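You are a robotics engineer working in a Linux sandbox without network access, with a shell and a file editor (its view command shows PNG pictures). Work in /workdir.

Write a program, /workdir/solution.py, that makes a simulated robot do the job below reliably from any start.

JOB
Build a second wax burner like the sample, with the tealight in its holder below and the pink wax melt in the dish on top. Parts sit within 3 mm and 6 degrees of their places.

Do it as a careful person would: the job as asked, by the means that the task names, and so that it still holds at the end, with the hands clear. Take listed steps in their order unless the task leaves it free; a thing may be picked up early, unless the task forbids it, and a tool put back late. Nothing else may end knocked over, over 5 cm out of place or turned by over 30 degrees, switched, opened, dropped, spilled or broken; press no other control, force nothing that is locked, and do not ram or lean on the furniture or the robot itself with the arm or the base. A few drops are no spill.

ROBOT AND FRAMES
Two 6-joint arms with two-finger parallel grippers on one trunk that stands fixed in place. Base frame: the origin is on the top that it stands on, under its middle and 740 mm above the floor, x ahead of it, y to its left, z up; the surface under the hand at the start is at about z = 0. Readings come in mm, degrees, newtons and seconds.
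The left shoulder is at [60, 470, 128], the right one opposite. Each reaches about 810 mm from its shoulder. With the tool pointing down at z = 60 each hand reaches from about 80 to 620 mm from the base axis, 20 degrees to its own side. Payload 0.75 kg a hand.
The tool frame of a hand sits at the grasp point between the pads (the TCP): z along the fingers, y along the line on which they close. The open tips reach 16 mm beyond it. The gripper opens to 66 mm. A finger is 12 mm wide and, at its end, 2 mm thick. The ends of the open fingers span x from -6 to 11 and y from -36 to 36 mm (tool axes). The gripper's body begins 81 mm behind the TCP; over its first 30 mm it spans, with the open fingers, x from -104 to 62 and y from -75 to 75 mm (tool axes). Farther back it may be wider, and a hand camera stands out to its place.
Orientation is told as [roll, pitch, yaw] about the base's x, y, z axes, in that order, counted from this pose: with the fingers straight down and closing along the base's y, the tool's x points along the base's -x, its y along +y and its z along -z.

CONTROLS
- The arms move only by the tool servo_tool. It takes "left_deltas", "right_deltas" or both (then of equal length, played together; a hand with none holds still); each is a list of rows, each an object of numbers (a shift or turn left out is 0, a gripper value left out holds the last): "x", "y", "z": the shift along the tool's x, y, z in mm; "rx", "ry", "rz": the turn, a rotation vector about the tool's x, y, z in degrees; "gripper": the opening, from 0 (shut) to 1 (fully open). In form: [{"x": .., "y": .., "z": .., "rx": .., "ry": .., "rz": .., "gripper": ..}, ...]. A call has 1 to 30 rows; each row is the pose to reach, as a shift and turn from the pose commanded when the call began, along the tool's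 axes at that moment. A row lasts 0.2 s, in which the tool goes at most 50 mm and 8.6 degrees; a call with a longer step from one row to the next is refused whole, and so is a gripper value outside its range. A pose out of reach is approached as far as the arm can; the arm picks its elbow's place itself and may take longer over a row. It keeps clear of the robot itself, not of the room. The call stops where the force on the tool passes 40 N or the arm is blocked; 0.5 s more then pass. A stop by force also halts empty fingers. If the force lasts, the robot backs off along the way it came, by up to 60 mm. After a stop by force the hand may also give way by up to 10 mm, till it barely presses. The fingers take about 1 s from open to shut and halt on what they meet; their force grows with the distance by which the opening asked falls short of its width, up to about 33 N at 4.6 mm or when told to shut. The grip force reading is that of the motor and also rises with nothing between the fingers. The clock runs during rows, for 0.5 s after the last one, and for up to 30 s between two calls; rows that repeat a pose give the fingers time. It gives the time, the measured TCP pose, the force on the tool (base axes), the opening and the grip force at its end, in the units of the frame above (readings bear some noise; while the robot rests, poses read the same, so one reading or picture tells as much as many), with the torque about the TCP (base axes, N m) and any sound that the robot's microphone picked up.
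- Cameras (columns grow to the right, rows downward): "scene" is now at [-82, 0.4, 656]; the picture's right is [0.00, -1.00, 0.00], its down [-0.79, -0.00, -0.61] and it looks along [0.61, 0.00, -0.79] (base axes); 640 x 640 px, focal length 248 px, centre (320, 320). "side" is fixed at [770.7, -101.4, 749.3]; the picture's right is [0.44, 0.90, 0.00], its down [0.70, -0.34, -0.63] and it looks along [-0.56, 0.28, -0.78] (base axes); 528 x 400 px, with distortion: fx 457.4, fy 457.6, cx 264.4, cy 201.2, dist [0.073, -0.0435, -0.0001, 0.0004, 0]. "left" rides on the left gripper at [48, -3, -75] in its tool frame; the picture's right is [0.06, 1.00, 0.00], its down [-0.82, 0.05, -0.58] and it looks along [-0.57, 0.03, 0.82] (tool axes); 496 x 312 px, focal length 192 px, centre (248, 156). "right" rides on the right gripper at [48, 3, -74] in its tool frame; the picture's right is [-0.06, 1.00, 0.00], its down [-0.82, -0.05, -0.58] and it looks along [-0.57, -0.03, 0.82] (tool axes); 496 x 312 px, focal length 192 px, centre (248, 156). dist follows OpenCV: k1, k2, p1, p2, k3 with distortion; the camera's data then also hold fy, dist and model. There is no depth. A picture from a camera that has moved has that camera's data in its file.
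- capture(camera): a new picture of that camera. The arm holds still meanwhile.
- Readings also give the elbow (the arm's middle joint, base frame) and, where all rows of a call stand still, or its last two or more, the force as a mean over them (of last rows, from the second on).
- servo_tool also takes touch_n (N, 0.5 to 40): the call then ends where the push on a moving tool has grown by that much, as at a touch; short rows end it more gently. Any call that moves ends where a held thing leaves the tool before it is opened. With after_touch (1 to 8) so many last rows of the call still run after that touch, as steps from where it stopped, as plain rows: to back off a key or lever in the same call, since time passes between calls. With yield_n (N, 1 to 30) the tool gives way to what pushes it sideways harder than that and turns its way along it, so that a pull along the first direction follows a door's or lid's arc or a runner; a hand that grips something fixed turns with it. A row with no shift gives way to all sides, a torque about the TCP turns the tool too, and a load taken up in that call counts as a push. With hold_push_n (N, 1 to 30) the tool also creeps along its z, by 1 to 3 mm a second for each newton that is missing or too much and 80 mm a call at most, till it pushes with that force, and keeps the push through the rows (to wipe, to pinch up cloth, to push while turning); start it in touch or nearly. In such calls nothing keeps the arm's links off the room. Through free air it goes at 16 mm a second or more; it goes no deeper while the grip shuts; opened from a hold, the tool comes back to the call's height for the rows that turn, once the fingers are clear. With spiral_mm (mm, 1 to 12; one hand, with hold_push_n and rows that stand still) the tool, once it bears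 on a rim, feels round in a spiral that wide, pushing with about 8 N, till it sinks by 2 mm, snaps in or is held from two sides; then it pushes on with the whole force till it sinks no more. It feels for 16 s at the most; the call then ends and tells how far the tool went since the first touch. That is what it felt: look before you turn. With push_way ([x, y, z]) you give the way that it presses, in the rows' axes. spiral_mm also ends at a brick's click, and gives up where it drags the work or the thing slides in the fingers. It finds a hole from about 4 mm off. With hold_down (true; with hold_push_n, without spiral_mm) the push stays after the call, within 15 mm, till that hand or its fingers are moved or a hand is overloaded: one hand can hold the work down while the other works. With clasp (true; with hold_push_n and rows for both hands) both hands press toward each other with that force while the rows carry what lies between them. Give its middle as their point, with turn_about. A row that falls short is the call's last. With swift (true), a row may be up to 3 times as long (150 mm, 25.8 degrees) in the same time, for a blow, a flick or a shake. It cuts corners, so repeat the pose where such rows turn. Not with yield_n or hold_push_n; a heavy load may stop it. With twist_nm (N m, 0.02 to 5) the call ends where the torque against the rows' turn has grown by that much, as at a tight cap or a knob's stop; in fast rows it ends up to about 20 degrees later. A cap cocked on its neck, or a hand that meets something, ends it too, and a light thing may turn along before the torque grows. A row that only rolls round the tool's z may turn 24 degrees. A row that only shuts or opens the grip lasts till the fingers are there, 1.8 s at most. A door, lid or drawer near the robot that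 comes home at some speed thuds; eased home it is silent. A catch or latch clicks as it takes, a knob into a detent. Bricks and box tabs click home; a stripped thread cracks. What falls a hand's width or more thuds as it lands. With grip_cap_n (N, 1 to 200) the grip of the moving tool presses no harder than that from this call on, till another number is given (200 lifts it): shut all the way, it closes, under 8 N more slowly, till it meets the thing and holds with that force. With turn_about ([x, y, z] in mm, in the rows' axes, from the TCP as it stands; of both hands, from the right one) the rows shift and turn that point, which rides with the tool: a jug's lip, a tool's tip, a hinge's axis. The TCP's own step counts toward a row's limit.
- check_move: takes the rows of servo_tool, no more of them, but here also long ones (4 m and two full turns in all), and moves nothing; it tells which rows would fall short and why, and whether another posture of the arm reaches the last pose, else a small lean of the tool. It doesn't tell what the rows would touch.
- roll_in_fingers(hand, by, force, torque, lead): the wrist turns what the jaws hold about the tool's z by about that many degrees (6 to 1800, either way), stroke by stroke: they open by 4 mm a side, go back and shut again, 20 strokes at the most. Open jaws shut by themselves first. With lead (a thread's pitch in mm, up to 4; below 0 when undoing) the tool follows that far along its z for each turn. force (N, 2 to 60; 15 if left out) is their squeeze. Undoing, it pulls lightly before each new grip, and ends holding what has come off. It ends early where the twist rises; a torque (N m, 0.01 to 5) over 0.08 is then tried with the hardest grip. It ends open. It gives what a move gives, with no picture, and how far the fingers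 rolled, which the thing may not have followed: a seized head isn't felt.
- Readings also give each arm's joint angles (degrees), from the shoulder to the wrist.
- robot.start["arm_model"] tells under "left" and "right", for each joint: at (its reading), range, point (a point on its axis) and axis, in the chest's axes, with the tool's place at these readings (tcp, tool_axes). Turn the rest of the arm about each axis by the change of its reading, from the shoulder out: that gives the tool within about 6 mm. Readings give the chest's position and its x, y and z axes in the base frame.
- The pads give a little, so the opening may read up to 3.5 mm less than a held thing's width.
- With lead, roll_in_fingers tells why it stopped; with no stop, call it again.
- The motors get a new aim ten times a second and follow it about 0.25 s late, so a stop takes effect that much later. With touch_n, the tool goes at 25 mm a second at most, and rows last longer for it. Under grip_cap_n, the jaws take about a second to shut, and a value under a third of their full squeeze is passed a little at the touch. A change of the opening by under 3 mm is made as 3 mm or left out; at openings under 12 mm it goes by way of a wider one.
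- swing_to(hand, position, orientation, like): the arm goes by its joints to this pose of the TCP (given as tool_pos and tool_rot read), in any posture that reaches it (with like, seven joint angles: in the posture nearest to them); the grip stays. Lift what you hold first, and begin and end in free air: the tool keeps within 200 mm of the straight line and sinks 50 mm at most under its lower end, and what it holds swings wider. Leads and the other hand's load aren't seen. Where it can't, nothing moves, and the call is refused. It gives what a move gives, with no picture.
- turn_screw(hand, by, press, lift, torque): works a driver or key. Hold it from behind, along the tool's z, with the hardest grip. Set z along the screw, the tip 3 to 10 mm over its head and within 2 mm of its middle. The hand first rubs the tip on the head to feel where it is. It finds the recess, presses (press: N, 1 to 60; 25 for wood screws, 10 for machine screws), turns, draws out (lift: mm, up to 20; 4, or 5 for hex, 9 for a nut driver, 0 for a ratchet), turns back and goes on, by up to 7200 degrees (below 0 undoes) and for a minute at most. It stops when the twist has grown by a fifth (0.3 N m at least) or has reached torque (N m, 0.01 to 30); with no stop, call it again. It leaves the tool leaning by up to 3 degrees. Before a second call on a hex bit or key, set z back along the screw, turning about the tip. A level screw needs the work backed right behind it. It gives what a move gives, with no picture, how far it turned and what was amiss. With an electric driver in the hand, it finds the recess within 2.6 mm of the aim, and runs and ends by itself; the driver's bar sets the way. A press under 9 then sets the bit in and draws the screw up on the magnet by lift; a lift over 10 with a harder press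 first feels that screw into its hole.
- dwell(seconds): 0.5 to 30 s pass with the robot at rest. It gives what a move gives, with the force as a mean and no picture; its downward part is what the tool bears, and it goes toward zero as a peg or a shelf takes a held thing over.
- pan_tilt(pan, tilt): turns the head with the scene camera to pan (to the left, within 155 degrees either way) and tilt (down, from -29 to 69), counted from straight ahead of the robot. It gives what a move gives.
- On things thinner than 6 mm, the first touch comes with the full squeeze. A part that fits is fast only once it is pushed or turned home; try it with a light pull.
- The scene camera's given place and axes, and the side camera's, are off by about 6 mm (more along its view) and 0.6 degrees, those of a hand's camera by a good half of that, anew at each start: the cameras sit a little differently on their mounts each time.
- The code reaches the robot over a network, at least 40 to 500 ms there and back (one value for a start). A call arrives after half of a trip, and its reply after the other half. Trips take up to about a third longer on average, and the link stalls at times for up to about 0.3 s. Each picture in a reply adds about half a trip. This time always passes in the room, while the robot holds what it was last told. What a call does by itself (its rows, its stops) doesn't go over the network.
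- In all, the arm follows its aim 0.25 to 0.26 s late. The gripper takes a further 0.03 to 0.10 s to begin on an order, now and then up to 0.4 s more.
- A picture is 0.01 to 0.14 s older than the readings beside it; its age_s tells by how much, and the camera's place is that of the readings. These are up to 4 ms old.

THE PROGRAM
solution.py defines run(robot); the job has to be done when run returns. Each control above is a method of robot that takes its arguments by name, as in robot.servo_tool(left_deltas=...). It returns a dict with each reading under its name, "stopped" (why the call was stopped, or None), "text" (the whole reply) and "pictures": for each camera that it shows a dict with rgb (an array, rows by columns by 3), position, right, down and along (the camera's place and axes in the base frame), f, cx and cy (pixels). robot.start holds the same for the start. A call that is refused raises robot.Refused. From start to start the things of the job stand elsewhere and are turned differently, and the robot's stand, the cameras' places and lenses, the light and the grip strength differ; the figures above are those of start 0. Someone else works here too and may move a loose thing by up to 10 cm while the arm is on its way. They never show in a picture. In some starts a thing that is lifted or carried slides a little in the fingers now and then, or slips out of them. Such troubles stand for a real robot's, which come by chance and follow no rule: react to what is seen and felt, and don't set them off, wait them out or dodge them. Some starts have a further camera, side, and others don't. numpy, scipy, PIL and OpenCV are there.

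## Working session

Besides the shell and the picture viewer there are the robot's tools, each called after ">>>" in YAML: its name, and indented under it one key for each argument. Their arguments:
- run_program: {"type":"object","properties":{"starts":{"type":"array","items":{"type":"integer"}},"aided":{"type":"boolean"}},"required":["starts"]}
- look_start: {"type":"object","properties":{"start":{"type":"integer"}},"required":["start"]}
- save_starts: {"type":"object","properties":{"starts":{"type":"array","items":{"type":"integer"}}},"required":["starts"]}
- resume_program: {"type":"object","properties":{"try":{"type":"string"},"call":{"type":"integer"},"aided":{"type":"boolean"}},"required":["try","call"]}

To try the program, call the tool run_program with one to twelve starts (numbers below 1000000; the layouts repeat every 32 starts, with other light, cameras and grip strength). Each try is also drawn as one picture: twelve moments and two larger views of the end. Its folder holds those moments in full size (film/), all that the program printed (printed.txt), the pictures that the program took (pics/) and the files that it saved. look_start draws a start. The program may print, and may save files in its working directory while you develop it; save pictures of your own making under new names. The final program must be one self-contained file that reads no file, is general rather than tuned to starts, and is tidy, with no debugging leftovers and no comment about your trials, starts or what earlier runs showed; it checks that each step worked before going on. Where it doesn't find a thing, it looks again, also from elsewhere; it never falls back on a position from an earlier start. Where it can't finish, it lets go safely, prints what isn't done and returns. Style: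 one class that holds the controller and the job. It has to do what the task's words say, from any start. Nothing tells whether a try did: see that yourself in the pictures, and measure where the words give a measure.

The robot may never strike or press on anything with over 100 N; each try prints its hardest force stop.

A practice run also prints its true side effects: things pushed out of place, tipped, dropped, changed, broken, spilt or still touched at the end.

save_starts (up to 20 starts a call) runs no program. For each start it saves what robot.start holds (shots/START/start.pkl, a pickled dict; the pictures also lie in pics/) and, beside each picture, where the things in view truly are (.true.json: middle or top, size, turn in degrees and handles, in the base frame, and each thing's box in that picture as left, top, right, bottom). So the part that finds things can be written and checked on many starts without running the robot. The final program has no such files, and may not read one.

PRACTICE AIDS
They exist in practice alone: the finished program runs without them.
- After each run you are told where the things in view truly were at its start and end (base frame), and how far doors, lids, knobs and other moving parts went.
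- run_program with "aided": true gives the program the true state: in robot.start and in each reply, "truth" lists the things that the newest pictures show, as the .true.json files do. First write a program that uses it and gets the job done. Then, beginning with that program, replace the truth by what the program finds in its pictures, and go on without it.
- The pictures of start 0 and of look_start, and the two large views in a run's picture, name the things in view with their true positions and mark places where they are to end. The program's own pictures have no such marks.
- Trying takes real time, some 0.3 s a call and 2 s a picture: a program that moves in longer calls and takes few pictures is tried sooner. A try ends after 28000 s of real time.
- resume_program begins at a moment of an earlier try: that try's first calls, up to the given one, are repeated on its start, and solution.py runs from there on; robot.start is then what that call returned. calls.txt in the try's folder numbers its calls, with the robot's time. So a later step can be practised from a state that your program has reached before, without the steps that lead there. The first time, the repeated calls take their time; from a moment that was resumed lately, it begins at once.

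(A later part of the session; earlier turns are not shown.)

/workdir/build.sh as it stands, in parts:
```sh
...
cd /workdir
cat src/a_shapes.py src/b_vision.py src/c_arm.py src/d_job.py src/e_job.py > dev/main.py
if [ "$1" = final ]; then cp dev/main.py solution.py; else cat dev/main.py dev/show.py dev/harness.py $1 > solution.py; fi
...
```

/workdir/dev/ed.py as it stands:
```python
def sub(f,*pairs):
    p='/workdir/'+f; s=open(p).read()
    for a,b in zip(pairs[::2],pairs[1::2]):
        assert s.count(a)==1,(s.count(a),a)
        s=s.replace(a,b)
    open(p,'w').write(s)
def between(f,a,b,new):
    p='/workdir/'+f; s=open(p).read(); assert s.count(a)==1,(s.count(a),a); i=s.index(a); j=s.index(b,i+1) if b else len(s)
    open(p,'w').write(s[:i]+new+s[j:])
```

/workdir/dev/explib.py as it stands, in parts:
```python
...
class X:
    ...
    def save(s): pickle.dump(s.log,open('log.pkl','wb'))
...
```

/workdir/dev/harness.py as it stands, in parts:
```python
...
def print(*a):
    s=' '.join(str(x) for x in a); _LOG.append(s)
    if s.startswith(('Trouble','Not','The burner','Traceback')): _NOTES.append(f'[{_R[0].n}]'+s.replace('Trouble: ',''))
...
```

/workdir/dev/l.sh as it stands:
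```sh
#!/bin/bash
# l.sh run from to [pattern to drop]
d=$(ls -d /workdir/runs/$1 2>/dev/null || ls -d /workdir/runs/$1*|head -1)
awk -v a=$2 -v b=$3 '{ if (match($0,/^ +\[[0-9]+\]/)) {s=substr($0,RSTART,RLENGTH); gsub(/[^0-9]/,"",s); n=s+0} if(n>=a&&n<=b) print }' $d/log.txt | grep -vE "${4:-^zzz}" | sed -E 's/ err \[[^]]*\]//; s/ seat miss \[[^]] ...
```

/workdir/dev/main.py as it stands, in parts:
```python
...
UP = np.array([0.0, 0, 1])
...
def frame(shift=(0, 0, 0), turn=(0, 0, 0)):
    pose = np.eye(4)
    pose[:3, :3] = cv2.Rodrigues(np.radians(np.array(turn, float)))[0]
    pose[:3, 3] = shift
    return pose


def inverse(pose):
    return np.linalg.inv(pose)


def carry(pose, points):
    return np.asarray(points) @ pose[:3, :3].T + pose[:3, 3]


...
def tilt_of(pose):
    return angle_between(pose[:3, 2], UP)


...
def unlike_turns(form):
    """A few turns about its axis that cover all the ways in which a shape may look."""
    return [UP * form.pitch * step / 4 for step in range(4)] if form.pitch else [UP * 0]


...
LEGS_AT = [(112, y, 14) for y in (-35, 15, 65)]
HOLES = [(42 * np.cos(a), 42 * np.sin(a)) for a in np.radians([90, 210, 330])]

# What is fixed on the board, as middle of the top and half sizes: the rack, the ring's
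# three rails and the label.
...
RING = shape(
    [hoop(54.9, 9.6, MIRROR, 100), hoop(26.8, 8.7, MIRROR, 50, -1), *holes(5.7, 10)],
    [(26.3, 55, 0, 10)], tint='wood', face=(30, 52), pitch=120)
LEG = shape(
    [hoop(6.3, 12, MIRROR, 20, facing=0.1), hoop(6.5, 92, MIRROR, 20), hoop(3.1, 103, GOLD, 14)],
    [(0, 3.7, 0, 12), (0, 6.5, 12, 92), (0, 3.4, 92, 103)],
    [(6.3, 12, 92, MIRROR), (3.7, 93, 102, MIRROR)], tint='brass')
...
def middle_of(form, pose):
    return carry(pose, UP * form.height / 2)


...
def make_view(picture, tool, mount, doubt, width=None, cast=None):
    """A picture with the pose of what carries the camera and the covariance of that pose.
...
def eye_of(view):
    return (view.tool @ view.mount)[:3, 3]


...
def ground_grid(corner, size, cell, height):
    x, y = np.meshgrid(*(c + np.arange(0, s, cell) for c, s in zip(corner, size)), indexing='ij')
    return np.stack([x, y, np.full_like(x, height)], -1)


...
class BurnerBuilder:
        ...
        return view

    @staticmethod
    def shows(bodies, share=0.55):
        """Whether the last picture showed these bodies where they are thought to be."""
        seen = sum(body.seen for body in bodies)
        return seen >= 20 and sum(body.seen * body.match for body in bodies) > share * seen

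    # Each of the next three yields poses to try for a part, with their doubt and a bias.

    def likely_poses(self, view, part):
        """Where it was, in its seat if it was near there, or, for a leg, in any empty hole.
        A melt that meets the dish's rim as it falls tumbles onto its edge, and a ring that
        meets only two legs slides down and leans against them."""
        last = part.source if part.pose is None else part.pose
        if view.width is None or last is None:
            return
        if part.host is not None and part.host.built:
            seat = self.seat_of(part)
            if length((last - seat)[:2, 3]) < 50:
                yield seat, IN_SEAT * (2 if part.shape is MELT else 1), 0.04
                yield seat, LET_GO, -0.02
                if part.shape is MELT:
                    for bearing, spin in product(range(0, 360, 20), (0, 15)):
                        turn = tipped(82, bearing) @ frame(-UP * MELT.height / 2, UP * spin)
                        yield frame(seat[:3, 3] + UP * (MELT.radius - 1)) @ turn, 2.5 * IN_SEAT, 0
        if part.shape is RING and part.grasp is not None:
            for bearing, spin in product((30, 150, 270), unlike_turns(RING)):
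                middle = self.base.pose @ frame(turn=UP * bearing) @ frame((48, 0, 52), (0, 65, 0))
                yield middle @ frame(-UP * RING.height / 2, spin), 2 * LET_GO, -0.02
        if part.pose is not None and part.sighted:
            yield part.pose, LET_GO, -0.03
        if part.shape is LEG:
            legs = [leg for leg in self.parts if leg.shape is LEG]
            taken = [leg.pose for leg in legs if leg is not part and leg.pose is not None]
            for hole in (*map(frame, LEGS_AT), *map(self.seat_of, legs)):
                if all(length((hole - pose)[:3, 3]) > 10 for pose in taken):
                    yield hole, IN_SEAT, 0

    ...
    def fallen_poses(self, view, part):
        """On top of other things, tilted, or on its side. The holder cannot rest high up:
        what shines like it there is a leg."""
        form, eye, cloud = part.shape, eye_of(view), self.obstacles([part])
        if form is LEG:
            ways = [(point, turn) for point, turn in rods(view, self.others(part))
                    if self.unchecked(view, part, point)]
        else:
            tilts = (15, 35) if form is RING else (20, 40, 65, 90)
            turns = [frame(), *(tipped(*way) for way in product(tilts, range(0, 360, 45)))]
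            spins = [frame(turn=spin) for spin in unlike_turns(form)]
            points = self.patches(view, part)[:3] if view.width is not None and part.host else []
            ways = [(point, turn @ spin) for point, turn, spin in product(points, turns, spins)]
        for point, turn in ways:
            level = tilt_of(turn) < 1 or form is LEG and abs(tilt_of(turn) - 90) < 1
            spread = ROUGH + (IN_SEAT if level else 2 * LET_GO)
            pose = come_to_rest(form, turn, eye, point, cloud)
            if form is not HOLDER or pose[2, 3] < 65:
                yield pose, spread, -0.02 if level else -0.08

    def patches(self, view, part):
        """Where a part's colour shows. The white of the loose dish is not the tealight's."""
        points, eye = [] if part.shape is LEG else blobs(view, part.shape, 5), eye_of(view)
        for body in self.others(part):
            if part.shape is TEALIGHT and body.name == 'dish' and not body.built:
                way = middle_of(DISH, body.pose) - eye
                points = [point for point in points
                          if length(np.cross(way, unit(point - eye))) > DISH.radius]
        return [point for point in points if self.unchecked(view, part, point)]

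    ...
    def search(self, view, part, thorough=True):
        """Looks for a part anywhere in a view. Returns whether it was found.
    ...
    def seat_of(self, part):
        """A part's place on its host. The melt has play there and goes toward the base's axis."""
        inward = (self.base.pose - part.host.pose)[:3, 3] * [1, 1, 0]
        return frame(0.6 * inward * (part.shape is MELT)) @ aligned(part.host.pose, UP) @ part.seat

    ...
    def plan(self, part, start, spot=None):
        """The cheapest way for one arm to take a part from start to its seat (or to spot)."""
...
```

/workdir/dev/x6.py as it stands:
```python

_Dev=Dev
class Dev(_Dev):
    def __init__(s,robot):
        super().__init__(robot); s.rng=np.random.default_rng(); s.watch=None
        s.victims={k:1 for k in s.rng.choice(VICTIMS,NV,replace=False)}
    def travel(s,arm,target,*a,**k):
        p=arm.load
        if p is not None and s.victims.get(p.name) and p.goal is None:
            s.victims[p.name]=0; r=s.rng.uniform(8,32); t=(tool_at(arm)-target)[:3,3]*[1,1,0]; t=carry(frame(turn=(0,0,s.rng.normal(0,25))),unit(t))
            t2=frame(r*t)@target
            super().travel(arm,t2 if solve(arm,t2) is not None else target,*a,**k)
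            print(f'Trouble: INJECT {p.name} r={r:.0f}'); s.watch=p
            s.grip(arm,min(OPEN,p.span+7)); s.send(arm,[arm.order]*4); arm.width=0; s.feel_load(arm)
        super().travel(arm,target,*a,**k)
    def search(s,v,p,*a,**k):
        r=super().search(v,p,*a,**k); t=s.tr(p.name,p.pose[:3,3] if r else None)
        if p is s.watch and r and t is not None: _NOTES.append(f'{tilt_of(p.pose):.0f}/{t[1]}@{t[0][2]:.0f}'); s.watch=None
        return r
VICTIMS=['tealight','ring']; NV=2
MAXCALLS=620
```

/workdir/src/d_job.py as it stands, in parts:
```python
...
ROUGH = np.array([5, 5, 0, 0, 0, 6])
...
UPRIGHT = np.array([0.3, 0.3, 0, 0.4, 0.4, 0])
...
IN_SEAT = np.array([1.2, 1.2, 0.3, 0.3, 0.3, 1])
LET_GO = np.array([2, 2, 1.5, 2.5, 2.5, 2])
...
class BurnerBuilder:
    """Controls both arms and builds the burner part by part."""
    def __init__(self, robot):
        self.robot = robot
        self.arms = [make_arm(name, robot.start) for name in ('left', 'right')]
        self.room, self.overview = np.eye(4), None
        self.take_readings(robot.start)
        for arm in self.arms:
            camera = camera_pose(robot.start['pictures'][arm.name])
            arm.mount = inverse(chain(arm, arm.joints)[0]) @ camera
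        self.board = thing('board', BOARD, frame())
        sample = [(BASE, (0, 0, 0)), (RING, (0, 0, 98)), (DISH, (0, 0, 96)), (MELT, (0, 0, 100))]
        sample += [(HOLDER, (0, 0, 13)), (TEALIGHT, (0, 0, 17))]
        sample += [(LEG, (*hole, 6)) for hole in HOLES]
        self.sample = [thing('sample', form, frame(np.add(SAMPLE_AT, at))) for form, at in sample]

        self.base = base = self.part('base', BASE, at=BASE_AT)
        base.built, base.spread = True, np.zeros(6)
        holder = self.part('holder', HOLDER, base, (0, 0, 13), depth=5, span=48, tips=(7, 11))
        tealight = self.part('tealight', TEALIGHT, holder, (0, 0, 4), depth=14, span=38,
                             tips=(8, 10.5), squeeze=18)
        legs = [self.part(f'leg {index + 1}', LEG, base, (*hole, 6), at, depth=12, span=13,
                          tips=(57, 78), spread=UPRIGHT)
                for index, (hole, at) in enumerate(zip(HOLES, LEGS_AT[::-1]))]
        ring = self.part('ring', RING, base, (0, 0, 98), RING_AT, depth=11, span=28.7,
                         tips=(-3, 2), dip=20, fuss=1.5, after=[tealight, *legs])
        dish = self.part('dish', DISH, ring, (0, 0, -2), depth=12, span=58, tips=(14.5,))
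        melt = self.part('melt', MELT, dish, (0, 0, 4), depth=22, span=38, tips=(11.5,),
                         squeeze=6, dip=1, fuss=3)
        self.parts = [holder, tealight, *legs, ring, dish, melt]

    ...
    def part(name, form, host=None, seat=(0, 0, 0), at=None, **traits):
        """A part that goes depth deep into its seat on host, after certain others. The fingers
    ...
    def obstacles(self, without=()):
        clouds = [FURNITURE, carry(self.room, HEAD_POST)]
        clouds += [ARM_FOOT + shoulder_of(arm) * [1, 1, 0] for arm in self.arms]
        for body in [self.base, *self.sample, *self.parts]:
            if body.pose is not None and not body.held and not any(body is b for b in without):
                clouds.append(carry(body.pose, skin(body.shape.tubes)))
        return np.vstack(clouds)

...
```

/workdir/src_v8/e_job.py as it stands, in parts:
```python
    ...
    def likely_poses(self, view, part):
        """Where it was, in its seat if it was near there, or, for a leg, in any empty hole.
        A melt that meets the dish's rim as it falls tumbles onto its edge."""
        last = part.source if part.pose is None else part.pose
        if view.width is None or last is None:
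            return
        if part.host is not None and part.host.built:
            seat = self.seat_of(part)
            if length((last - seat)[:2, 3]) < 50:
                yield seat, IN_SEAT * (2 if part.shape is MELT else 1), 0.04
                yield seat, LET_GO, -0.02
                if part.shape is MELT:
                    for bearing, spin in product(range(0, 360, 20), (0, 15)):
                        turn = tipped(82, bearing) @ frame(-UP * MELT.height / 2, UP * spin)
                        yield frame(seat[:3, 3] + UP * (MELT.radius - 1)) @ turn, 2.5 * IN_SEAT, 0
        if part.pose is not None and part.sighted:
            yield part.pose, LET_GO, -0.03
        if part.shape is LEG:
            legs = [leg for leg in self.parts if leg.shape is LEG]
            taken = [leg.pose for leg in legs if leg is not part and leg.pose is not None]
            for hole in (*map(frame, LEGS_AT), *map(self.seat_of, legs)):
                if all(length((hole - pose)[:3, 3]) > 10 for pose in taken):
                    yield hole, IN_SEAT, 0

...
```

View /workdir/pics/z.png

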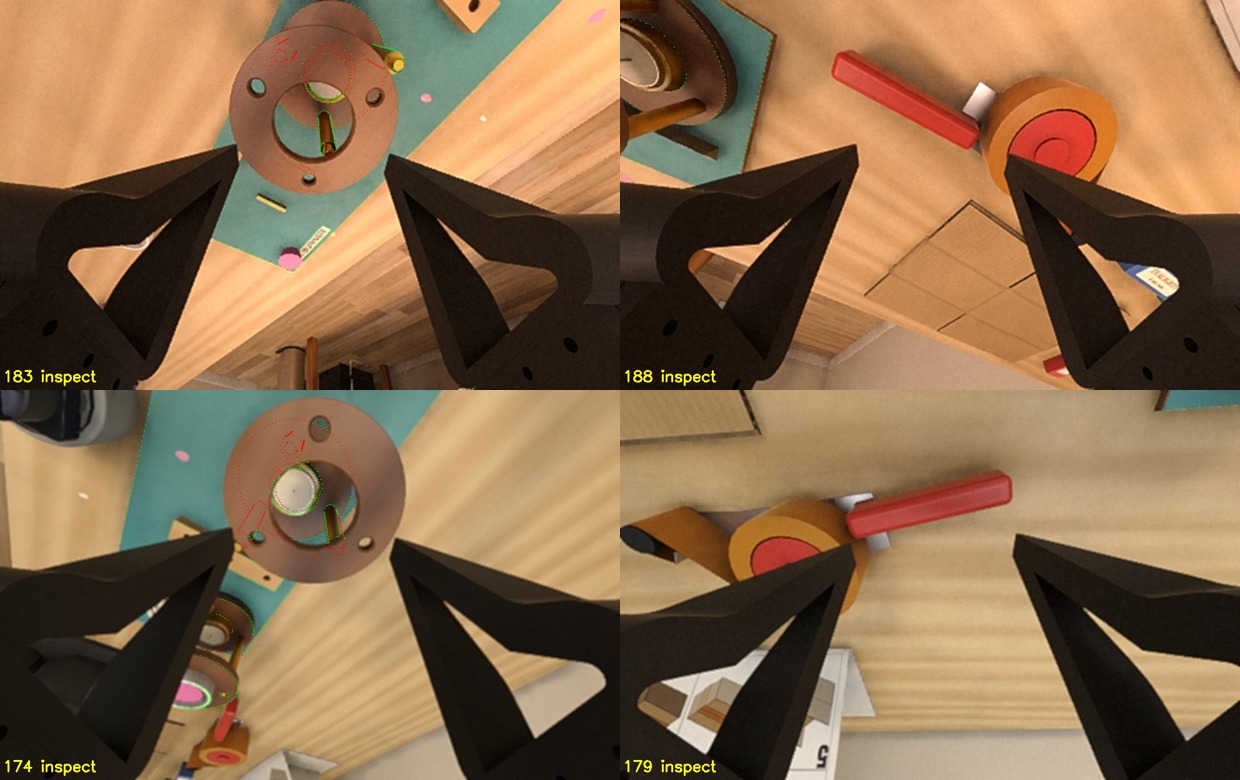

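```bash
cd /workdir && python3 - <<'E'
import sys; sys.path.insert(0,'dev')
from ed import *
sub('src/e_job.py','''        A melt that meets the dish's rim as it falls tumbles onto its edge, and a ring that
        meets only two legs slides down and leans against them."""''','''        A melt that meets the dish's rim as it falls tumbles onto its edge."""''',
'''        if part.shape is RING and part.grasp is not None:
            for bearing, spin in product((30, 150, 270), unlike_turns(RING)):
                middle = self.base.pose @ frame(turn=UP * bearing) @ frame((48, 0, 52), (0, 65, 0))
                yield middle @ frame(-UP * RING.height / 2, spin), 2 * LET_GO, -0.02
''','',
'''        form, eye, cloud = part.shape, eye_of(view), self.obstacles([part])
        if form is LEG:''','''        form, eye, cloud = part.shape, eye_of(view), self.obstacles([part])
        if form is RING and part.grasp is not None and view.width is not None:
            yield from self.poses_on_legs()
        if form is LEG:''',
'''    def patches(self, view, part):''','''    def poses_on_legs(self):
        """A ring that falls onto the legs stays on their tips or leans against two of them."""
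        tips = ground_grid((-30, -30), (61, 61), 15.0, LEG_FOOT + LEG.height).reshape(-1, 3)
        for spin in unlike_turns(RING):
            for spot in tips:
                yield self.base.pose @ frame(spot, spin), ROUGH + IN_SEAT, 0
            for bearing in (30, 150, 270):
                middle = self.base.pose @ frame(turn=UP * bearing) @ frame((48, 0, 52), (0, 65, 0))
                yield middle @ frame(-UP * RING.height / 2, spin), 2 * LET_GO, 0

    def patches(self, view, part):''','# Each of the next three yields','# Each of the next four yields')
sub('src/a_shapes.py','''HOLES = [(42 * np.cos(a), 42 * np.sin(a)) for a in np.radians([90, 210, 330])]
''','''HOLES = [(42 * np.cos(a), 42 * np.sin(a)) for a in np.radians([90, 210, 330])]
HOLE_FLOOR = 6
''')
sub('src/e_job.py','LEG_FOOT','HOLE_FLOOR')
sub('src/d_job.py','''(LEG, (*hole, 6))''','''(LEG, (*hole, HOLE_FLOOR))''','''LEG, base, (*hole, 6), at, depth=12, span=13,
                          tips=(57, 78), spread=UPRIGHT)''','''LEG, base, (*hole, HOLE_FLOOR), at, depth=12, span=13,
                          tips=(57, 78), spread=UPRIGHT)''')
E
./build.sh dev/x6.py
cat > dev/dv.py <<'E'
import sys,pickle,glob,json,time
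sys.path.insert(0,'/workdir/dev')
import main as M, __main__
from main import *
for k in dir(M):
    if not k.startswith('__'): setattr(__main__,k,getattr(M,k))
sys.modules['solution']=M
np.set_printoptions(precision=1,suppress=True,linewidth=200)
class Fake:
    Refused=KeyError
    def __init__(s,st): s.start=st
def load(run,n):
    d,log,room=pickle.load(open(f'/workdir/runs/{run}/dump.pkl','rb'))
    no=int(run.split('start')[1]); f=f'/workdir/shots/{no}/start.pkl'
    st=pickle.load(open(f if glob.glob(f) else sorted(glob.glob('/workdir/shots/*/start.pkl'))[0],'rb'))
    b=BurnerBuilder(Fake(st)); b.room=room
    for a in b.arms: a.root=room@a.root; a.calibrated=True
    e=[x for x in d if x[0]==n][0]; w=e[3]
    f=glob.glob(f'/workdir/runs/{run}/pics/{n:03d}_*.png')[0]; j=json.load(open(f[:-4]+'.json')); j['rgb']=cv2.imread(f)[...,::-1]
    v=make_view(j,w.tool,w.mount,w.doubt,w.width,w.cast)
    for p in b.parts: p.pose=None; p.sighted=False
    for name,pose,spread,held,built in e[6]:
        for p in (b.base,*b.parts):
            if p.name==name: p.pose,p.spread,p.built,p.sighted=pose,spread,built,True
    truth=log[n-1][2].get('truth'); K=None
    for _,_,o in log[:n]:
        for t in o.get('truth') or []:
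            if t['name']=='teal kit board': K=inverse(frame((*t['centre'][:2],0),(0,0,t['yaw'])))
    b.truth={t['name']:(carry(K,t['centre']),t.get('tilt')) for t in truth or []}
    return b,v,{p.name:p for p in b.parts}
E
cat > dev/r_ring.py <<'E'
from dv import *
for run,n in (('047_start16',183),('047_start30',174),('046_start13',165),('046_start4',167),('047_start9',286),('047_start27',193),('047_start4',198),('047_start25',183)):
    b,v,P=load(run,n); p=P['ring']; p.pose=None; p.grasp=np.eye(4); p.source=b.seat_of(p); t=time.time()
    r=b.search(v,p); print(run,r,r and (middle_of(RING,p.pose),round(tilt_of(p.pose)),round(p.match,2),p.seen,p.spread),b.truth.get('burner ring'),round(time.time()-t,1))
    if r:
        b.overview=v; pl=b.plan(p,p.pose); print('   plan',pl.cost,pl.cost<np.inf and (pl.arm.name,pl.lean))
E
cd dev && python3 r_ring.py
```

```text
1965 solution.pyTraceback (most recent call last):
  File "/workdir/dev/r_ring.py", line 3, in <module>
    b,v,P=load(run,n); p=P['ring']; p.pose=None; p.grasp=np.eye(4); p.source=b.seat_of(p); t=time.time()
          ~~~~^^^^^^^
  File "/workdir/dev/dv.py", line 19, in load
    f=glob.glob(f'/workdir/runs/{run}/pics/{n:03d}_*.png')[0]; j=json.load(open(f[:-4]+'.json')); j['rgb']=cv2.imread(f)[...,::-1]
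      ~~~~~~~~~~~~~~~~~~~~~~~~~~~~~~~~~~~~~~~~~~~~~~~~~~~~^^^
IndexError: list index out of range
```

```bash
cd /workdir && W=200 ./dev/l.sh 047_start9 10 62 'line<settle' | cut -c1-200
```

```text
 [11] look left calibrate tool [-0.4 36.7 202.3] w 66.0 corr [-0.2 -1.2 -1.8 -0.2 -0.5 0.6] hits 669/682 base:1.00/182 leg 2:0.90/82 leg 3:0.97/97 ring:0.98/100
 holder at [-208.7 -106.6 9.] ax(0.0,0.0) TRUE-est [-0.6 -12.2 -3.9] tilt 15 base [0.2 -0.1 -0.]
 mount left [43.4 1.5 -74.9]
 [12] travel n=12 miss [-1.5 1.6 -1.9 0.3 -0.4 -0.2] F [-4.1 4.1 -1.8] w 66.0
 [13] look left inspect tool [-186.1 -91. 137.5] w 66.0 corr [-1. -0.6 0 0.1 0.2 0.] hits 93/93 
 holder at [-208.7 -106.6 9.] ax(0.0,0.0) TRUE-est [-0.6 -12.2 -3.9] tilt 15 base [0.2 -0.1 -0.]
 search melt False 0.87/101 TRUE [-308.2 -58.3 15.] tilt 25
 search tealight False 1.00/85 TRUE [-139.4 -66.2 21.] tilt 0
 search holder True [-208.3 -115.2 8.] ax(-1.2,-19.5) 0.93/135 TRUE [-209.3 -118.8 14.] tilt 15
 plan holder left cost 41 q [39.8 51.1 48.4 15.5 64.2 -6.9] lean 32 spot None 0.8s
== holder pick 13 24.7
 [14] travel n=6 miss [-1.1 -0.5 0.9 0 0.2 0.1] F [1.2 -0.9 0.6] w 66.0
 [15] look left pick tool [-191.4 -120.9 74.5] w 66.0 corr [0.5 -1.1 -1.3 0.3 0.5 0.2] hits 101/204 holder:0.23/132
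 holder at [-208.3 -115.2 8.] ax(-1.2,-19.5) TRUE-est [-55.6 -52.7 -7.4] tilt 0 base [0.2 -0.1 -0.]
 search holder True [-264.1 -171.7 0.] ax(0.0,0.0) 0.90/135 TRUE [-264.1 -170.9 9.] tilt 0
 [16] pick n=2 miss [0.1 -1.6 0.7 -0.1 0.1 -0.] F [3.2 -2.8 0.6] w 66.0
Trouble: the holder lies otherwise than was thought
 plan holder right cost 30 q [40.6 51.4 52.8 4.5 44.1 -8.3] lean 32 spot [-200. 240. 0.] 1.6s
== calibrate right 16
 [18] park n=29 miss [-0.4 2.3 -0.9 -0.4 0.9 0.1] F [1.8 -0.2 1.1] w 66.0
 [19] travel n=22 miss [-2.2 -3.9 -10.7 -0.3 2. 0.3] F [0.1 0.2 -0.3] w 66.0
 [20] grip 40 -> 40.0 force 0.0
 [22] grip 66 -> 66.0 force 0.1
 [24] look right calibrate tool [-294.3 166.2 198.1] w 66.0 corr [1. 4.6 3.7 1.2 -1.3 -2.1] hits 999/1076 base:0.91/182 leg 1:0.92/98 leg 2:0.94/98 leg 3:0.95/98 ring:1.00/192
 holder at [-264.1 -171.7 0.] ax(0.0,0.0) TRUE-est [0. 0.8 0.1] tilt 0 base [-0.3 0.1 -0.]
 mount right [51.7 1.3 -80.1]
 plan holder right cost 31 q [41. 52.9 50.5 2.8 45.6 -10.] lean 32 spot [-200. 240. 0.] 1.4s
== holder pick 24 50.3
 [25] travel n=17 miss [-2.6 -3.4 2.5 0.1 0 -0.6] F [1.1 0.6 -0.2] w 66.0
 [26] look right pick tool [-286.1 -158.3 77.3] w 66.0 corr [-0.9 -1.6 -2.6 -0.7 0.3 0.1] hits 207/220 holder:0.90/134
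 holder at [-263.9 -172.5 -0.] ax(0.0,0.0) TRUE-est [-0.2 1.6 0.1] tilt 0 base [-0.3 0.1 -0.]
 [28] look right pick tool [-274. -161.6 43.6] w 66.0 corr [0.3 -0.1 -0.1 -0.3 -0.1 0.] hits 198/212 holder:0.90/133
 holder at [-263.4 -172.4 -0.] ax(0.0,0.0) TRUE-est [-0.7 1.5 0.1] tilt 0 base [-0.3 0.1 -0.]
 [30] look right pick tool [-265.8 -170.6 26.7] w 66.0 corr [0.6 0 0.2 0.1 -0.1 0.] hits 174/190 holder:0.89/133
 holder at [-263.2 -172.4 -0.] ax(0.0,0.0) TRUE-est [-0.9 1.5 0.1] tilt 0 base [-0.3 0.1 -0.]
 [31] grip 0 -> 46.0 force 32.6
 [32] pick n=6 miss [-0.4 -0.1 -11.5 0.5 0.6 0.1] F [2.6 0.2 -1.5] w 46.0
 [33] look right check_load tool [-265.2 -170.5 40.] w 46.0 corr [0.4 0.2 -0.4 0 0 -0.] hits 181/191 holder:0.92/124
 holder held [-11.4 -0.4 -24.6] ax(31.6,0.7) at [-263.3 -172.9 13.] ax(0.7,0.2) TRUE-est [-2. 1. 0.1] tilt 1 base [-0.3 0.1 -0.]
== holder put 33 68.6
 [34] travel n=25 miss [-1.8 -0.7 -5. 0 0.3 -0.5] F [-0.3 0.7 -0.1] w 46.0
 [35] look right check_load tool [-202.6 240. 55.] w 46.0 corr [2.3 -0.2 0 0.4 0.4 -0.4] hits 534/635 base:0.85/33 holder:0.88/127 leg 1:0.80/90 leg 2:0.88/88
 holder held [-11.8 0 -23.9] ax(32.5,-0.5) at [-200.4 239.8 28.5] ax(1.3,-1.7) TRUE-est [-1.5 -0.4 0.6] tilt 1 base [-0.9 0.1 -0.]
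 [39] look right check_load tool [-201.9 241.6 33.8] w 46.0 corr [1.2 0.2 0.7 0.1 -0.1 -0.1] hits 553/630 base:0.89/36 holder:0.92/127 leg 1:0.89/90 leg 2:0.94/88
 holder held [-11.9 0 -23.8] ax(32.7,-0.2) at [-199.3 240.7 7.4] ax(0.1,0.1) TRUE-est [-2.5 -0.5 -0.3] tilt 1 base [-1.1 0.1 -0.]
 [40] put n=5 miss [0.5 -1.7 2.6 -0.5 -0.3 -0.] F [-0.1 0.7 4.6] w 45.8
 [41] look right check_load tool [-202.3 239.7 27.1] w 45.8 corr [0.3 0.4 0.1 0 0.1 -0.1] hits 545/632 base:0.72/40 holder:0.88/126 leg 1:0.92/90 leg 2:0.95/88
 holder held [-11.9 0 -23.8] ax(33.0,-0.0) at [-199.6 238.5 0.7] ax(0.2,0.6) TRUE-est [-2.3 -0.4 -0.6] tilt 2 base [-1. 0.2 -0.]
 [42] grip 56 -> 55.9 force 0.0
 [43] release n=3 miss [-1.8 0.5 -5.4 0.2 0.6 -0.1] F [0.2 0.7 -2.8] w 55.9
 [44] withdraw n=4 miss [-0.9 0.1 -4.5 -0.2 0.6 0.1] F [-0.6 0.3 -0.3] w 55.9
 [45] grip 66 -> 65.8 force 0.0
 [46] look right judge tool [-220.4 246.5 51.6] w 65.8 corr [0.3 0.6 0.7 0 0.1 -0.2] hits 753/859 base:0.79/108 holder:0.95/134 leg 1:0.90/90 leg 2:0.97/88 leg 3:0.87/89
 holder at [-198.5 239.1 -0.4] ax(0.9,-0.5) TRUE-est [-3.5 -0.9 0.5] tilt 0 base [-1.2 0.7 -0.]
 search holder True [-198.3 239. 0.] ax(0.0,-0.0) 0.94/134 TRUE [-201.8 238.2 9.] tilt 0
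 judged holder loose
 plan holder left cost 1 q [79. 26.5 91.9 -0.3 61.6 3.5] lean 0 spot None 0.0s
== holder pick 46 90.8
 [48] park n=34 miss [9.2 1.2 9.7 -2.5 -2. 2.3] F [0.3 0.1 -0.5] w 65.8
 [49] travel n=27 miss [0.5 -0.4 -2.5 -1.2 -0.7 -0.6] F [-0.6 2.7 -0.6] w 66.0
 [50] look left pick tool [-194.1 237.7 77.1] w 66.0 corr [7.1 -0.1 -2.2 -0.3 -0.8 -0.3] hits 154/176 holder:0.82/123 ring:1.00/35
 holder at [-199.4 238.6 0.] ax(0.0,0.0) TRUE-est [-2.4 -0.4 0.1] tilt 0 base [-1.2 0.7 -0.]
 [54] look left pick tool [-202.4 237.9 44.9] w 66.0 corr [-0.2 0.3 0.1 0 -0.1 0.1] hits 104/129 holder:0.79/121
 holder at [-199.4 238.1 0.] ax(0.0,0.0) TRUE-est [-2.4 0.1 0.1] tilt 0 base [-1.2 0.7 -0.]
 [56] look left pick tool [-203. 237.7 24.9] w 66.0 corr [0.8 -0.1 -0.2 -0.1 -0.1 -0.] hits 100/124 holder:0.80/123
 holder at [-200.2 237.9 0.] ax(0.0,-0.0) TRUE-est [-1.6 0.3 0.1] tilt 0 base [-1.2 0.7 -0.]
 [57] grip 0 -> 45.5 force 33.0
 [58] pick n=6 miss [1.1 -0.7 -3.4 0.1 -0.3 -0.] F [-0.1 -0.6 -1.8] w 45.5
 [59] look left check_load tool [-202.2 236.9 46.5] w 45.5 corr [-0.1 0.1 0 0. 0 0.] hits 110/131 holder:0.83/123
 holder held [-3. 0 -24.5] ax(0.7,0.8) at [-199.3 237.5 22.] ax(-0.6,-0.7) TRUE-est [-2.4 0.8 -0.9] tilt 0 base [-1.2 0.7 -0.]
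== holder put 59 119.9
 [60] travel n=17 miss [-1.5 0.5 1.9 0.3 0.5 -0.1] F [-0.4 -0.9 -0.7] w 45.5
 [61] look left check_load tool [-3.2 37.7 85.1] w 45.5 corr [-1.1 1.6 1.6 -0.1 0.2 0.2] hits 427/450 base:0.96/83 holder:0.84/122 leg 3:1.00/25 ring:1.00/40
 holder held [-3.1 -0.4 -24.4] ax(-0.2,0.8) at [-1.6 39.8 60.6] ax(1.3,0.5) TRUE-est [-1.3 -1.7 -0.5] tilt 1 base [0 0 -0.]
```

```bash
cd /workdir && W=200 ./dev/l.sh 047_start9 62 150 'line<settle|\] settle' | grep -v "look left" | cut -c1-170 | head -70; ls runs/047_start16/pics | head -5;  ls runs/047_start16/pics | wc -l; ls runs/047_start16/pics | tail -3
```

```text
 holder held [-3.1 -0.3 -24.3] ax(-0.3,0.8) at [0.9 39.4 31.1] ax(0.2,0.0) TRUE-est [-0.6 -1.3 -1.] tilt 0 base [0.1 0 -0.]
 [64] put n=5 miss [0.1 0.4 4.3 -0.1 0.2 -0.1] F [-3.8 3.7 12.3] w 45.5
 holder held [-5.7 -0.2 -21.6] ax(3.6,0.6) at [2.3 40.3 27.4] ax(-2.6,-2.4) TRUE-est [-2.6 -2.9 -3.3] tilt 4 base [0.2 0.2 -0.]
 [66] put n=3 miss [0.5 0.4 -1.5 -0.1 0.1 -0.] F [0.2 0.3 -3.3] w 45.5
 holder held [-2.8 -0.6 -23.8] ax(-3.1,0.3) at [-2. 36.3 28.3] ax(4.7,5.0) TRUE-est [-0.5 -2. -1.1] tilt 8 base [0.3 -0.8 -0.]
 holder held [-5.8 -0.1 -22.3] ax(4.1,0.2) at [3.1 39.8 32.2] ax(-5.1,-5.0) TRUE-est [-3. -3. -3.] tilt 1 base [0.3 -0.7 -0.]
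 holder held [-2.9 -0.4 -23.6] ax(-2.9,0.4) at [-1.4 36.7 29.7] ax(5.2,4.9) TRUE-est [-1.2 -2.4 -1.5] tilt 8 base [0.3 -0.9 -0.]
 [75] put n=4 miss [-0.3 -0.4 3.4 -0.3 -0.1 0.2] F [-4.8 4.4 7.2] w 45.5
 holder held [-5. -0.6 -21.2] ax(1.5,1.9) at [0.7 38.2 28.4] ax(0.1,0.2) TRUE-est [-2.5 -3.1 -3.3] tilt 6 base [0.3 -0.7 -0.]
 [77] put n=2 miss [0.1 -0.4 0.2 -0.1 0.1 0.1] F [-0.1 -0.1 -2.8] w 45.5
 holder held [-3.2 -0.2 -19.8] ax(-3.9,1.1) at [-1.5 35.7 33.3] ax(3.3,4.5) TRUE-est [-1.8 -2.2 -5.1] tilt 6 base [0.5 -0.6 -0.]
 holder held [-5.6 -0.5 -20.8] ax(3.2,1.9) at [1.7 39.6 30.6] ax(-4.5,-5.7) TRUE-est [-1.8 -2.7 -4.4] tilt 1 base [0.5 -0.5 -0.]
 holder held [-5. -0.5 -21.] ax(1.5,1.7) at [-0.4 37.5 31.1] ax(1.0,1.3) TRUE-est [-2.5 -2.6 -4.] tilt 7 base [0.1 -0.7 -0.]
 holder held [-2.4 -0.2 -20.3] ax(-6.0,1.0) at [-0.6 36.8 31.7] ax(-0.4,0.1) TRUE-est [-1.1 -0.7 -5.6] tilt 3 base [0. -0.6 -0.]
 [87] put n=4 miss [0.1 0.8 4. 0 0 0.] F [-3.2 1.6 10.7] w 45.5
 holder held [-2.2 -0.2 -19.3] ax(-9.1,1.0) at [-0.7 36.8 29.5] ax(2.1,2.2) TRUE-est [-1.4 -1.1 -5.4] tilt 3 base [0.2 -0.4 0.]
 [89] put n=2 miss [0.5 -0.7 -1.4 0.1 -0.1 -0.1] F [0.4 0.3 -2.5] w 45.5
 holder held [-2.1 -0.2 -19.2] ax(-9.3,1.0) at [-2.2 34.5 32.6] ax(0.3,0.4) TRUE-est [-0.7 -1.4 -5.5] tilt 2 base [0.3 -0.3 0.]
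 [94] put n=4 miss [0.3 -0.5 4.5 -0.4 0.3 0.] F [-1.2 2.9 11.5] w 45.5
 holder held [-3.7 -0.3 -20.2] ax(-5.0,1.2) at [-0.5 36.2 29.6] ax(-2.6,-2.9) TRUE-est [-2. -2.6 -4.5] tilt 6 base [0.5 -0.1 0.]
 [96] put n=2 miss [-0.5 0.4 -1.3 0.2 0.1 0.1] F [-1.3 0.9 -2.3] w 45.5
 holder held [-3.6 -0.4 -20.4] ax(-5.6,1.4) at [-0.1 38. 29.8] ax(0.5,0.4) TRUE-est [-1.7 -2.9 -4.7] tilt 9 base [0.6 0 0.]
 holder held [0.6 -0.1 -18.8] ax(-21.0,0.9) at [0.3 38.3 30.2] ax(-0.2,-0.0) TRUE-est [0. -0.3 -5.1] tilt 7 base [-0.1 0.3 0.]
 [102] put n=3 miss [-1.4 -0.6 2.9 -0.2 0.1 0.1] F [1.9 -1.2 11.9] w 45.5
 holder held [0.6 -0.1 -18.6] ax(-21.2,1.1) at [-0.1 38. 29.3] ax(0.3,0.2) TRUE-est [0.3 0 -5.2] tilt 6 base [-0.1 0.3 0.]
 [104] put n=2 miss [0.1 0.1 -1.3 0.2 -0.1 0.] F [0.3 0.7 -3.] w 45.5
 holder held [0.6 -0.1 -18.6] ax(-21.3,1.0) at [0.1 37.5 29.9] ax(-0.1,0.1) TRUE-est [0.2 -0.6 -4.8] tilt 6 base [-0.2 0 0.]
 [107] put n=3 miss [-0.2 0.6 2.5 0 0.1 0.1] F [0.7 -0.5 10.5] w 45.5
 holder held [0.6 -0.1 -18.6] ax(-21.3,1.1) at [-0.3 37.9 29.1] ax(0.1,0.0) TRUE-est [-0.4 -0.8 -5.] tilt 6 base [-0.3 0 0.]
 [109] put n=2 miss [0.1 0.4 -2.3 0.2 -0.1 0.] F [-0.1 -0.2 -3.2] w 45.5
 holder held [0.5 -0.1 -18.5] ax(-21.4,1.1) at [-2.1 35.6 30.6] ax(0.1,-0.0) TRUE-est [-0.7 -0.4 -5.5] tilt 6 base [0.1 -0.1 0.]
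 holder held [0.5 -0.1 -18.6] ax(-21.4,1.1) at [-3.3 34. 31.1] ax(0.0,-0.0) TRUE-est [-0.6 -0.9 -5.] tilt 6 base [-0.6 -0.2 0.]
 holder held [0.5 -0.1 -18.6] ax(-21.5,1.1) at [-3.9 32.3 30.] ax(-0.1,-0.1) TRUE-est [0. -0.2 -4.9] tilt 6 base [0.2 0.1 0.]
 holder held [0.5 -0.1 -18.6] ax(-21.4,1.1) at [-5.4 30.7 30.3] ax(-0.1,-0.2) TRUE-est [-0.6 -0.5 -5.2] tilt 6 base [0.3 -0.2 0.]
 [120] put n=3 miss [0.1 1.2 2.7 0.3 -0.3 0.] F [-4.5 3.2 9.3] w 45.5
 holder held [0.5 -0.1 -18.5] ax(-21.5,1.0) at [-5.9 30.2 29.3] ax(-0.2,-0.1) TRUE-est [-1. -0.9 -5.2] tilt 6 base [-0.8 -0.8 1.]
 [122] put n=2 miss [-0.2 -0.2 -1.2 0.1 0 0.] F [0.4 0.6 -1.6] w 45.5
Trouble: the holder does not go in
== holder put 122 203.1
 [124] travel n=31 miss [0.6 -0.2 0.4 -0.3 0 -0.1] F [-0.8 0.8 -1.1] w 45.5
 holder held [0.8 -0.2 -19.] ax(-21.1,1.0) at [-17. 142.3 24.9] ax(-0.2,0.5) TRUE-est [0 -0.7 -4.8] tilt 6 base [-0.8 -0.8 0.]
 holder held [0.8 -0.2 -18.8] ax(-21.2,0.9) at [-20.3 140.3 7.] ax(0.2,-0.2) TRUE-est [0.1 -0.5 -4.9] tilt 6 base [-0.8 -0.8 0.]
 [129] put n=5 miss [-1.5 -1.1 6.3 -0.8 0.2 -0.3] F [-2.3 1.1 17.8] w 45.5
 holder held [0.7 -0.1 -17.8] ax(-21.9,1.0) at [-21.3 138.7 5.4] ax(0.3,0.1) TRUE-est [0.1 -0.9 -5.3] tilt 1 base [-0.8 -0.8 0.]
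 [131] grip 56 -> 56.4 force 0.1
 [132] release n=4 miss [-0.7 0.4 1.2 0.1 0.2 0.] F [0.2 -0.1 -2.4] w 56.4
 [133] withdraw n=4 miss [1.2 -0.7 1.3 0 0.1 0.2] F [0.4 1.4 -0.6] w 56.4
 [134] grip 66 -> 66.0 force 0.1
 holder at [-21.2 139. -0.1] ax(-0.5,-0.4) TRUE-est [0. -1.1 0.2] tilt 0 base [-0.8 -0.8 0.]
 search holder True [-21.1 139. 0.] ax(-0.0,-0.0) 0.96/110 TRUE [-21.2 137.8 9.] tilt 0
 judged holder loose
 plan holder left cost 12 q [48.5 11.2 118.3 11.4 58.2 42.4] lean -12 spot None 0.1s
== holder pick 135 226.5
 [137] travel n=38 miss [-2.1 0.7 -0.5 0.4 0.4 0.] F [0.6 -0.2 -0.3] w 66.0
 holder at [-20.9 138.7 -0.] ax(0.0,-0.0) TRUE-est [-0.3 -0.8 0.1] tilt 0 base [-0.1 -0.3 0.]
 holder at [-20.9 138.6 -0.] ax(0.0,-0.0) TRUE-est [-0.3 -0.7 0.1] tilt 0 base [0. -0.3 0.]
 holder at [-21. 138.6 -0.] ax(0.0,0.0) TRUE-est [-0.2 -0.8 0.1] tilt 0 base [0.1 -0.3 0.]
 [144] grip 0 -> 46.8 force 33.1
 [145] pick n=6 miss [-0.6 0 0.2 -0.1 0.2 -0.1] F [0.2 0.9 -2.2] w 46.5
 holder held [-1.5 -0.1 -24.9] ax(-12.4,0.0) at [-22.9 138.4 25.2] ax(0.4,0.3) TRUE-est [-0.4 -0.5 -0.1] tilt 0 base [0 -0.4 0.]
== holder put 146 248.0
 [147] travel n=14 miss [0.3 0.2 0 0.2 0 0.3] F [-1.4 1.2 -1.3] w 46.5
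 holder held [-1.7 0 -24.9] ax(-12.2,0.2) at [-5.1 31. 49.1] ax(-0.1,-0.3) TRUE-est [0.2 0.2 -1.] tilt 1 base [0.2 0 0.]
000_left.json
000_left.png
000_right.json
000_right.png
000_scene.json
198
293_right.png
295_right.json
295_right.png
```

```bash
cd /workdir && python3 -c "
from PIL import Image
import glob
f=sorted(glob.glob('runs/047_start9/L0[5-7][0-9].jpg'))
f=[x for x in f if int(x[-7:-4])>=56][:6]
print(f)
ims=[Image.open(x).resize((700,440)) for x in f]
W=Image.new('RGB',(1400,440*((len(ims)+1)//2)))
for i,im in enumerate(ims): W.paste(im,(700*(i%2),440*(i//2)))
W.save('pics/z.png')"
```

```text
['runs/047_start9/L056.jpg', 'runs/047_start9/L059.jpg', 'runs/047_start9/L061.jpg', 'runs/047_start9/L063.jpg', 'runs/047_start9/L065.jpg', 'runs/047_start9/L068.jpg']
```

View /workdir/pics/z.png

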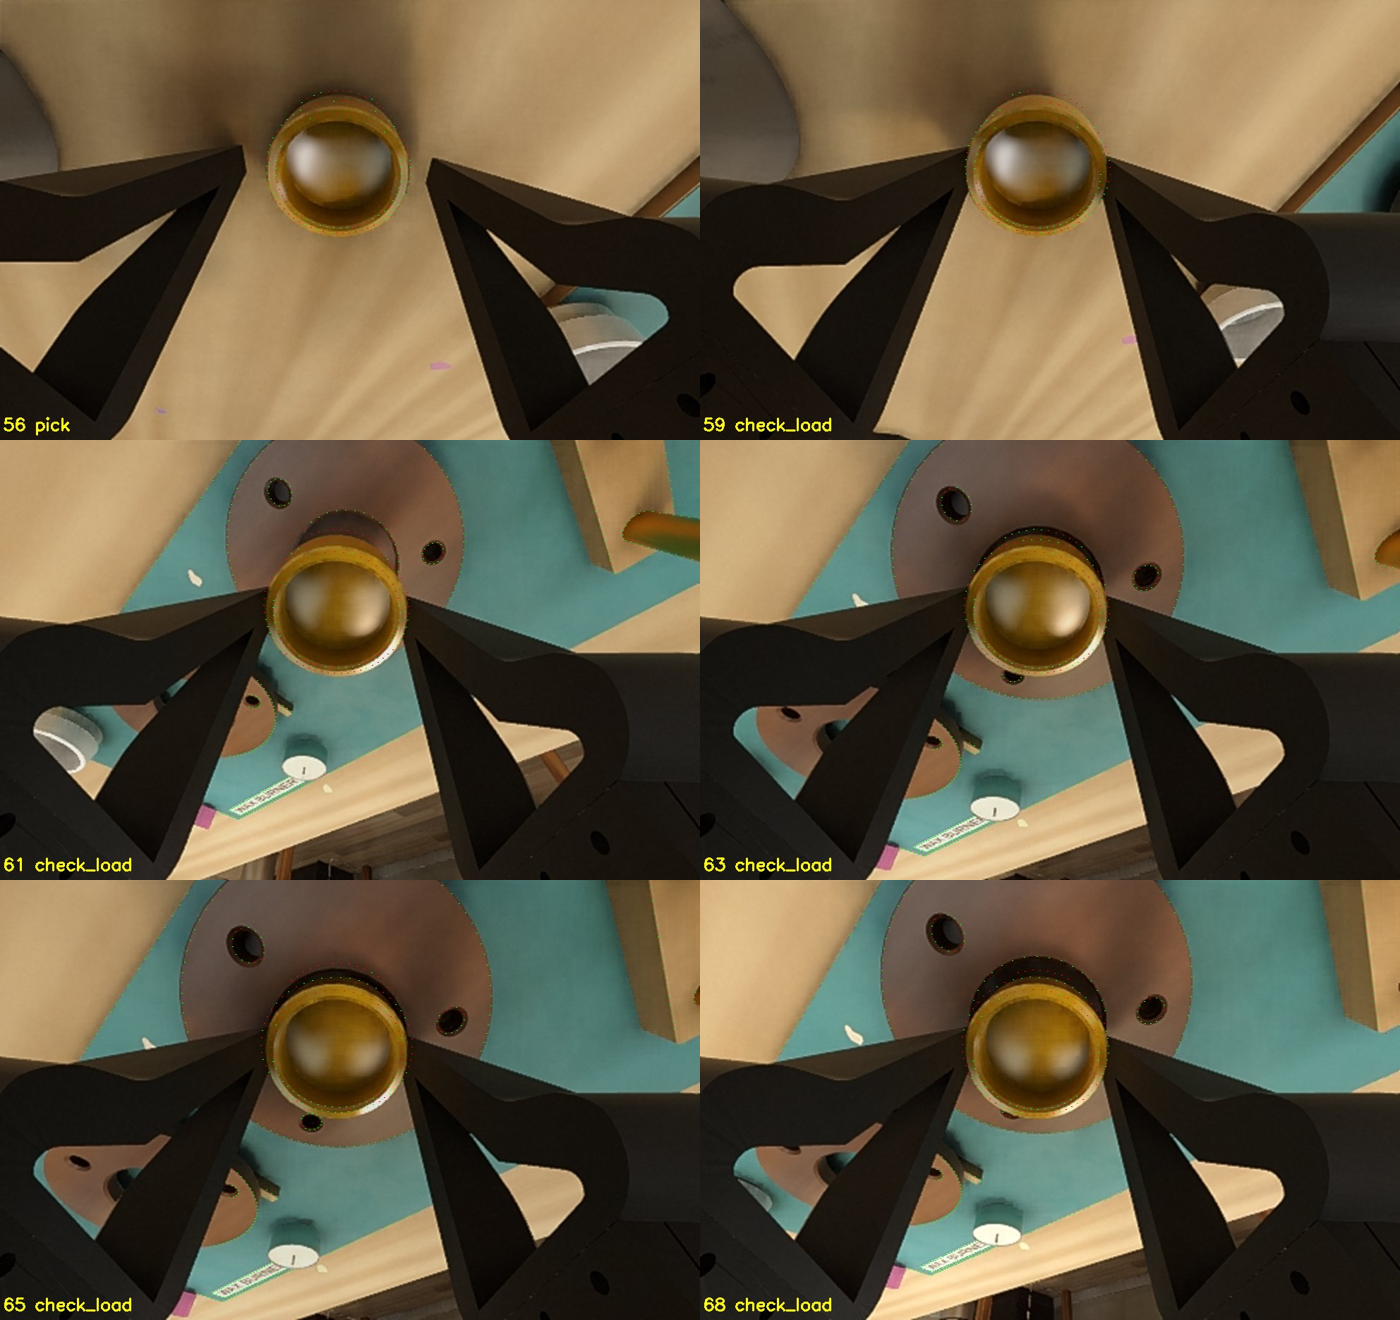

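```bash
cd /workdir && ls runs/047_start16/pics/*.png | xargs -n1 basename | tr '\n' ' ' | cut -c1-900; echo; grep -c capture runs/047_start16/calls.txt; grep capture runs/047_start16/calls.txt | awk '{print $1}' | tr '\n' ' ' | cut -c1-500
```

```text
000_left.png 000_right.png 000_scene.png 000_side.png 006_scene.png 010_left.png 012_left.png 013_left.png 016_left.png 018_left.png 021_left.png 024_left.png 028_left.png 031_left.png 035_left.png 038_left.png 044_left.png 050_right.png 052_right.png 053_right.png 056_right.png 062_left.png 067_left.png 071_left.png 077_left.png 086_left.png 089_left.png 091_left.png 093_left.png 100_left.png 103_left.png 105_left.png 107_left.png 113_left.png 115_left.png 120_left.png 122_left.png 126_left.png 128_left.png 130_left.png 132_left.png 138_left.png 140_left.png 144_left.png 146_left.png 149_left.png 152_left.png 156_left.png 160_left.png 163_left.png 168_left.png 170_left.png 173_left.png 175_left.png 178_left.png 180_left.png 184_left.png 186_left.png 188_left.png 190_left.png 196_left.png 198_left.png 200_left.png 204_left.png 208_left.png 216_left.png 219_scene.png 221_left.png 223_left

95
5 8 10 11 13 15 17 20 23 25 29 31 36 40 42 43 45 49 53 57 61 68 70 72 74 80 82 84 86 91 93 97 99 102 104 106 108 113 115 118 120 123 125 129 133 135 140 142 144 146 149 151 154 156 158 160 165 167 169 173 176 183 186 188 190 193 195 197 200 202 204 206 208 210 212 214 216 218 220 222 224 226 228 230 232 234 236 238 240 242 244 247 249 251 253 
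```

```bash
cd /workdir/dev && python3 - <<'E'
import sys; sys.path.insert(0,'.')
from ed import *
sub('dev/dv.py',"f=glob.glob(f'/workdir/runs/{run}/pics/{n:03d}_*.png')[0];","f=[x for x in sorted(glob.glob(f'/workdir/runs/{run}/pics/*.png')) if '/000_' not in x][sum(l[0]=='capture' for l in log[:n])-1];")
E
python3 r_ring.py
```

```text
047_start16 True (array([-22.6,  41.3, 124.2]), 0, np.float64(0.91), np.int64(188), array([1.2, 1.2, 0.3, 0.3, 0.3, 1. ])) (array([-22.5,  41.1, 124. ]), 0) 8.5
   plan 3.3159693791257014 ('left', 0)
047_start30 True (array([-18.8,  47.2, 124.4]), 0, np.float64(0.89), np.int64(186), array([1.2, 1.2, 0.3, 0.3, 0.3, 1. ])) (array([-19.,  47., 124.]), 0) 8.0
   plan 5.5166685322267375 ('left', 0)
046_start13 True (array([-36.8,  66.8,  62.1]), 65, np.float64(0.97), np.int64(167), array([2. , 2. , 1.5, 2.5, 2.5, 2. ])) (array([-37.8,  66.7,  61. ]), 65) 8.2
   plan 108.35424504284745 ('left', 42)
046_start4 True (array([-41.9,  65.6,  61.2]), 65, np.float64(0.8), np.int64(167), array([2. , 2. , 1.5, 2.5, 2.5, 2. ])) (array([-42.5,  64.9,  61. ]), 64) 7.8
   plan 106.34403203096613 ('left', 42)
047_start9 True (array([-20.7,  28.3, 124.1]), 0, np.float64(0.94), np.int64(178), array([1.2, 1.2, 0.3, 0.3, 0.3, 1. ])) (array([-20. ,  27.7, 124. ]), 0) 7.5
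   plan 9.841258988595762 ('left', 0)
047_start27 True (array([-14.3,  35. , 124.7]), 0, np.float64(0.84), np.int64(187), array([1.2, 1.2, 0.3, 0.3, 0.3, 1. ])) (array([-14.2,  35.5, 124. ]), 0) 6.9
   plan 2.71418703830969 ('left', 0)
047_start4 False False (array([-50.8,  14.4,  34. ]), 22) 6.9
047_start25 False False (array([-47.5,  14.5,  34. ]), 22) 7.2
```

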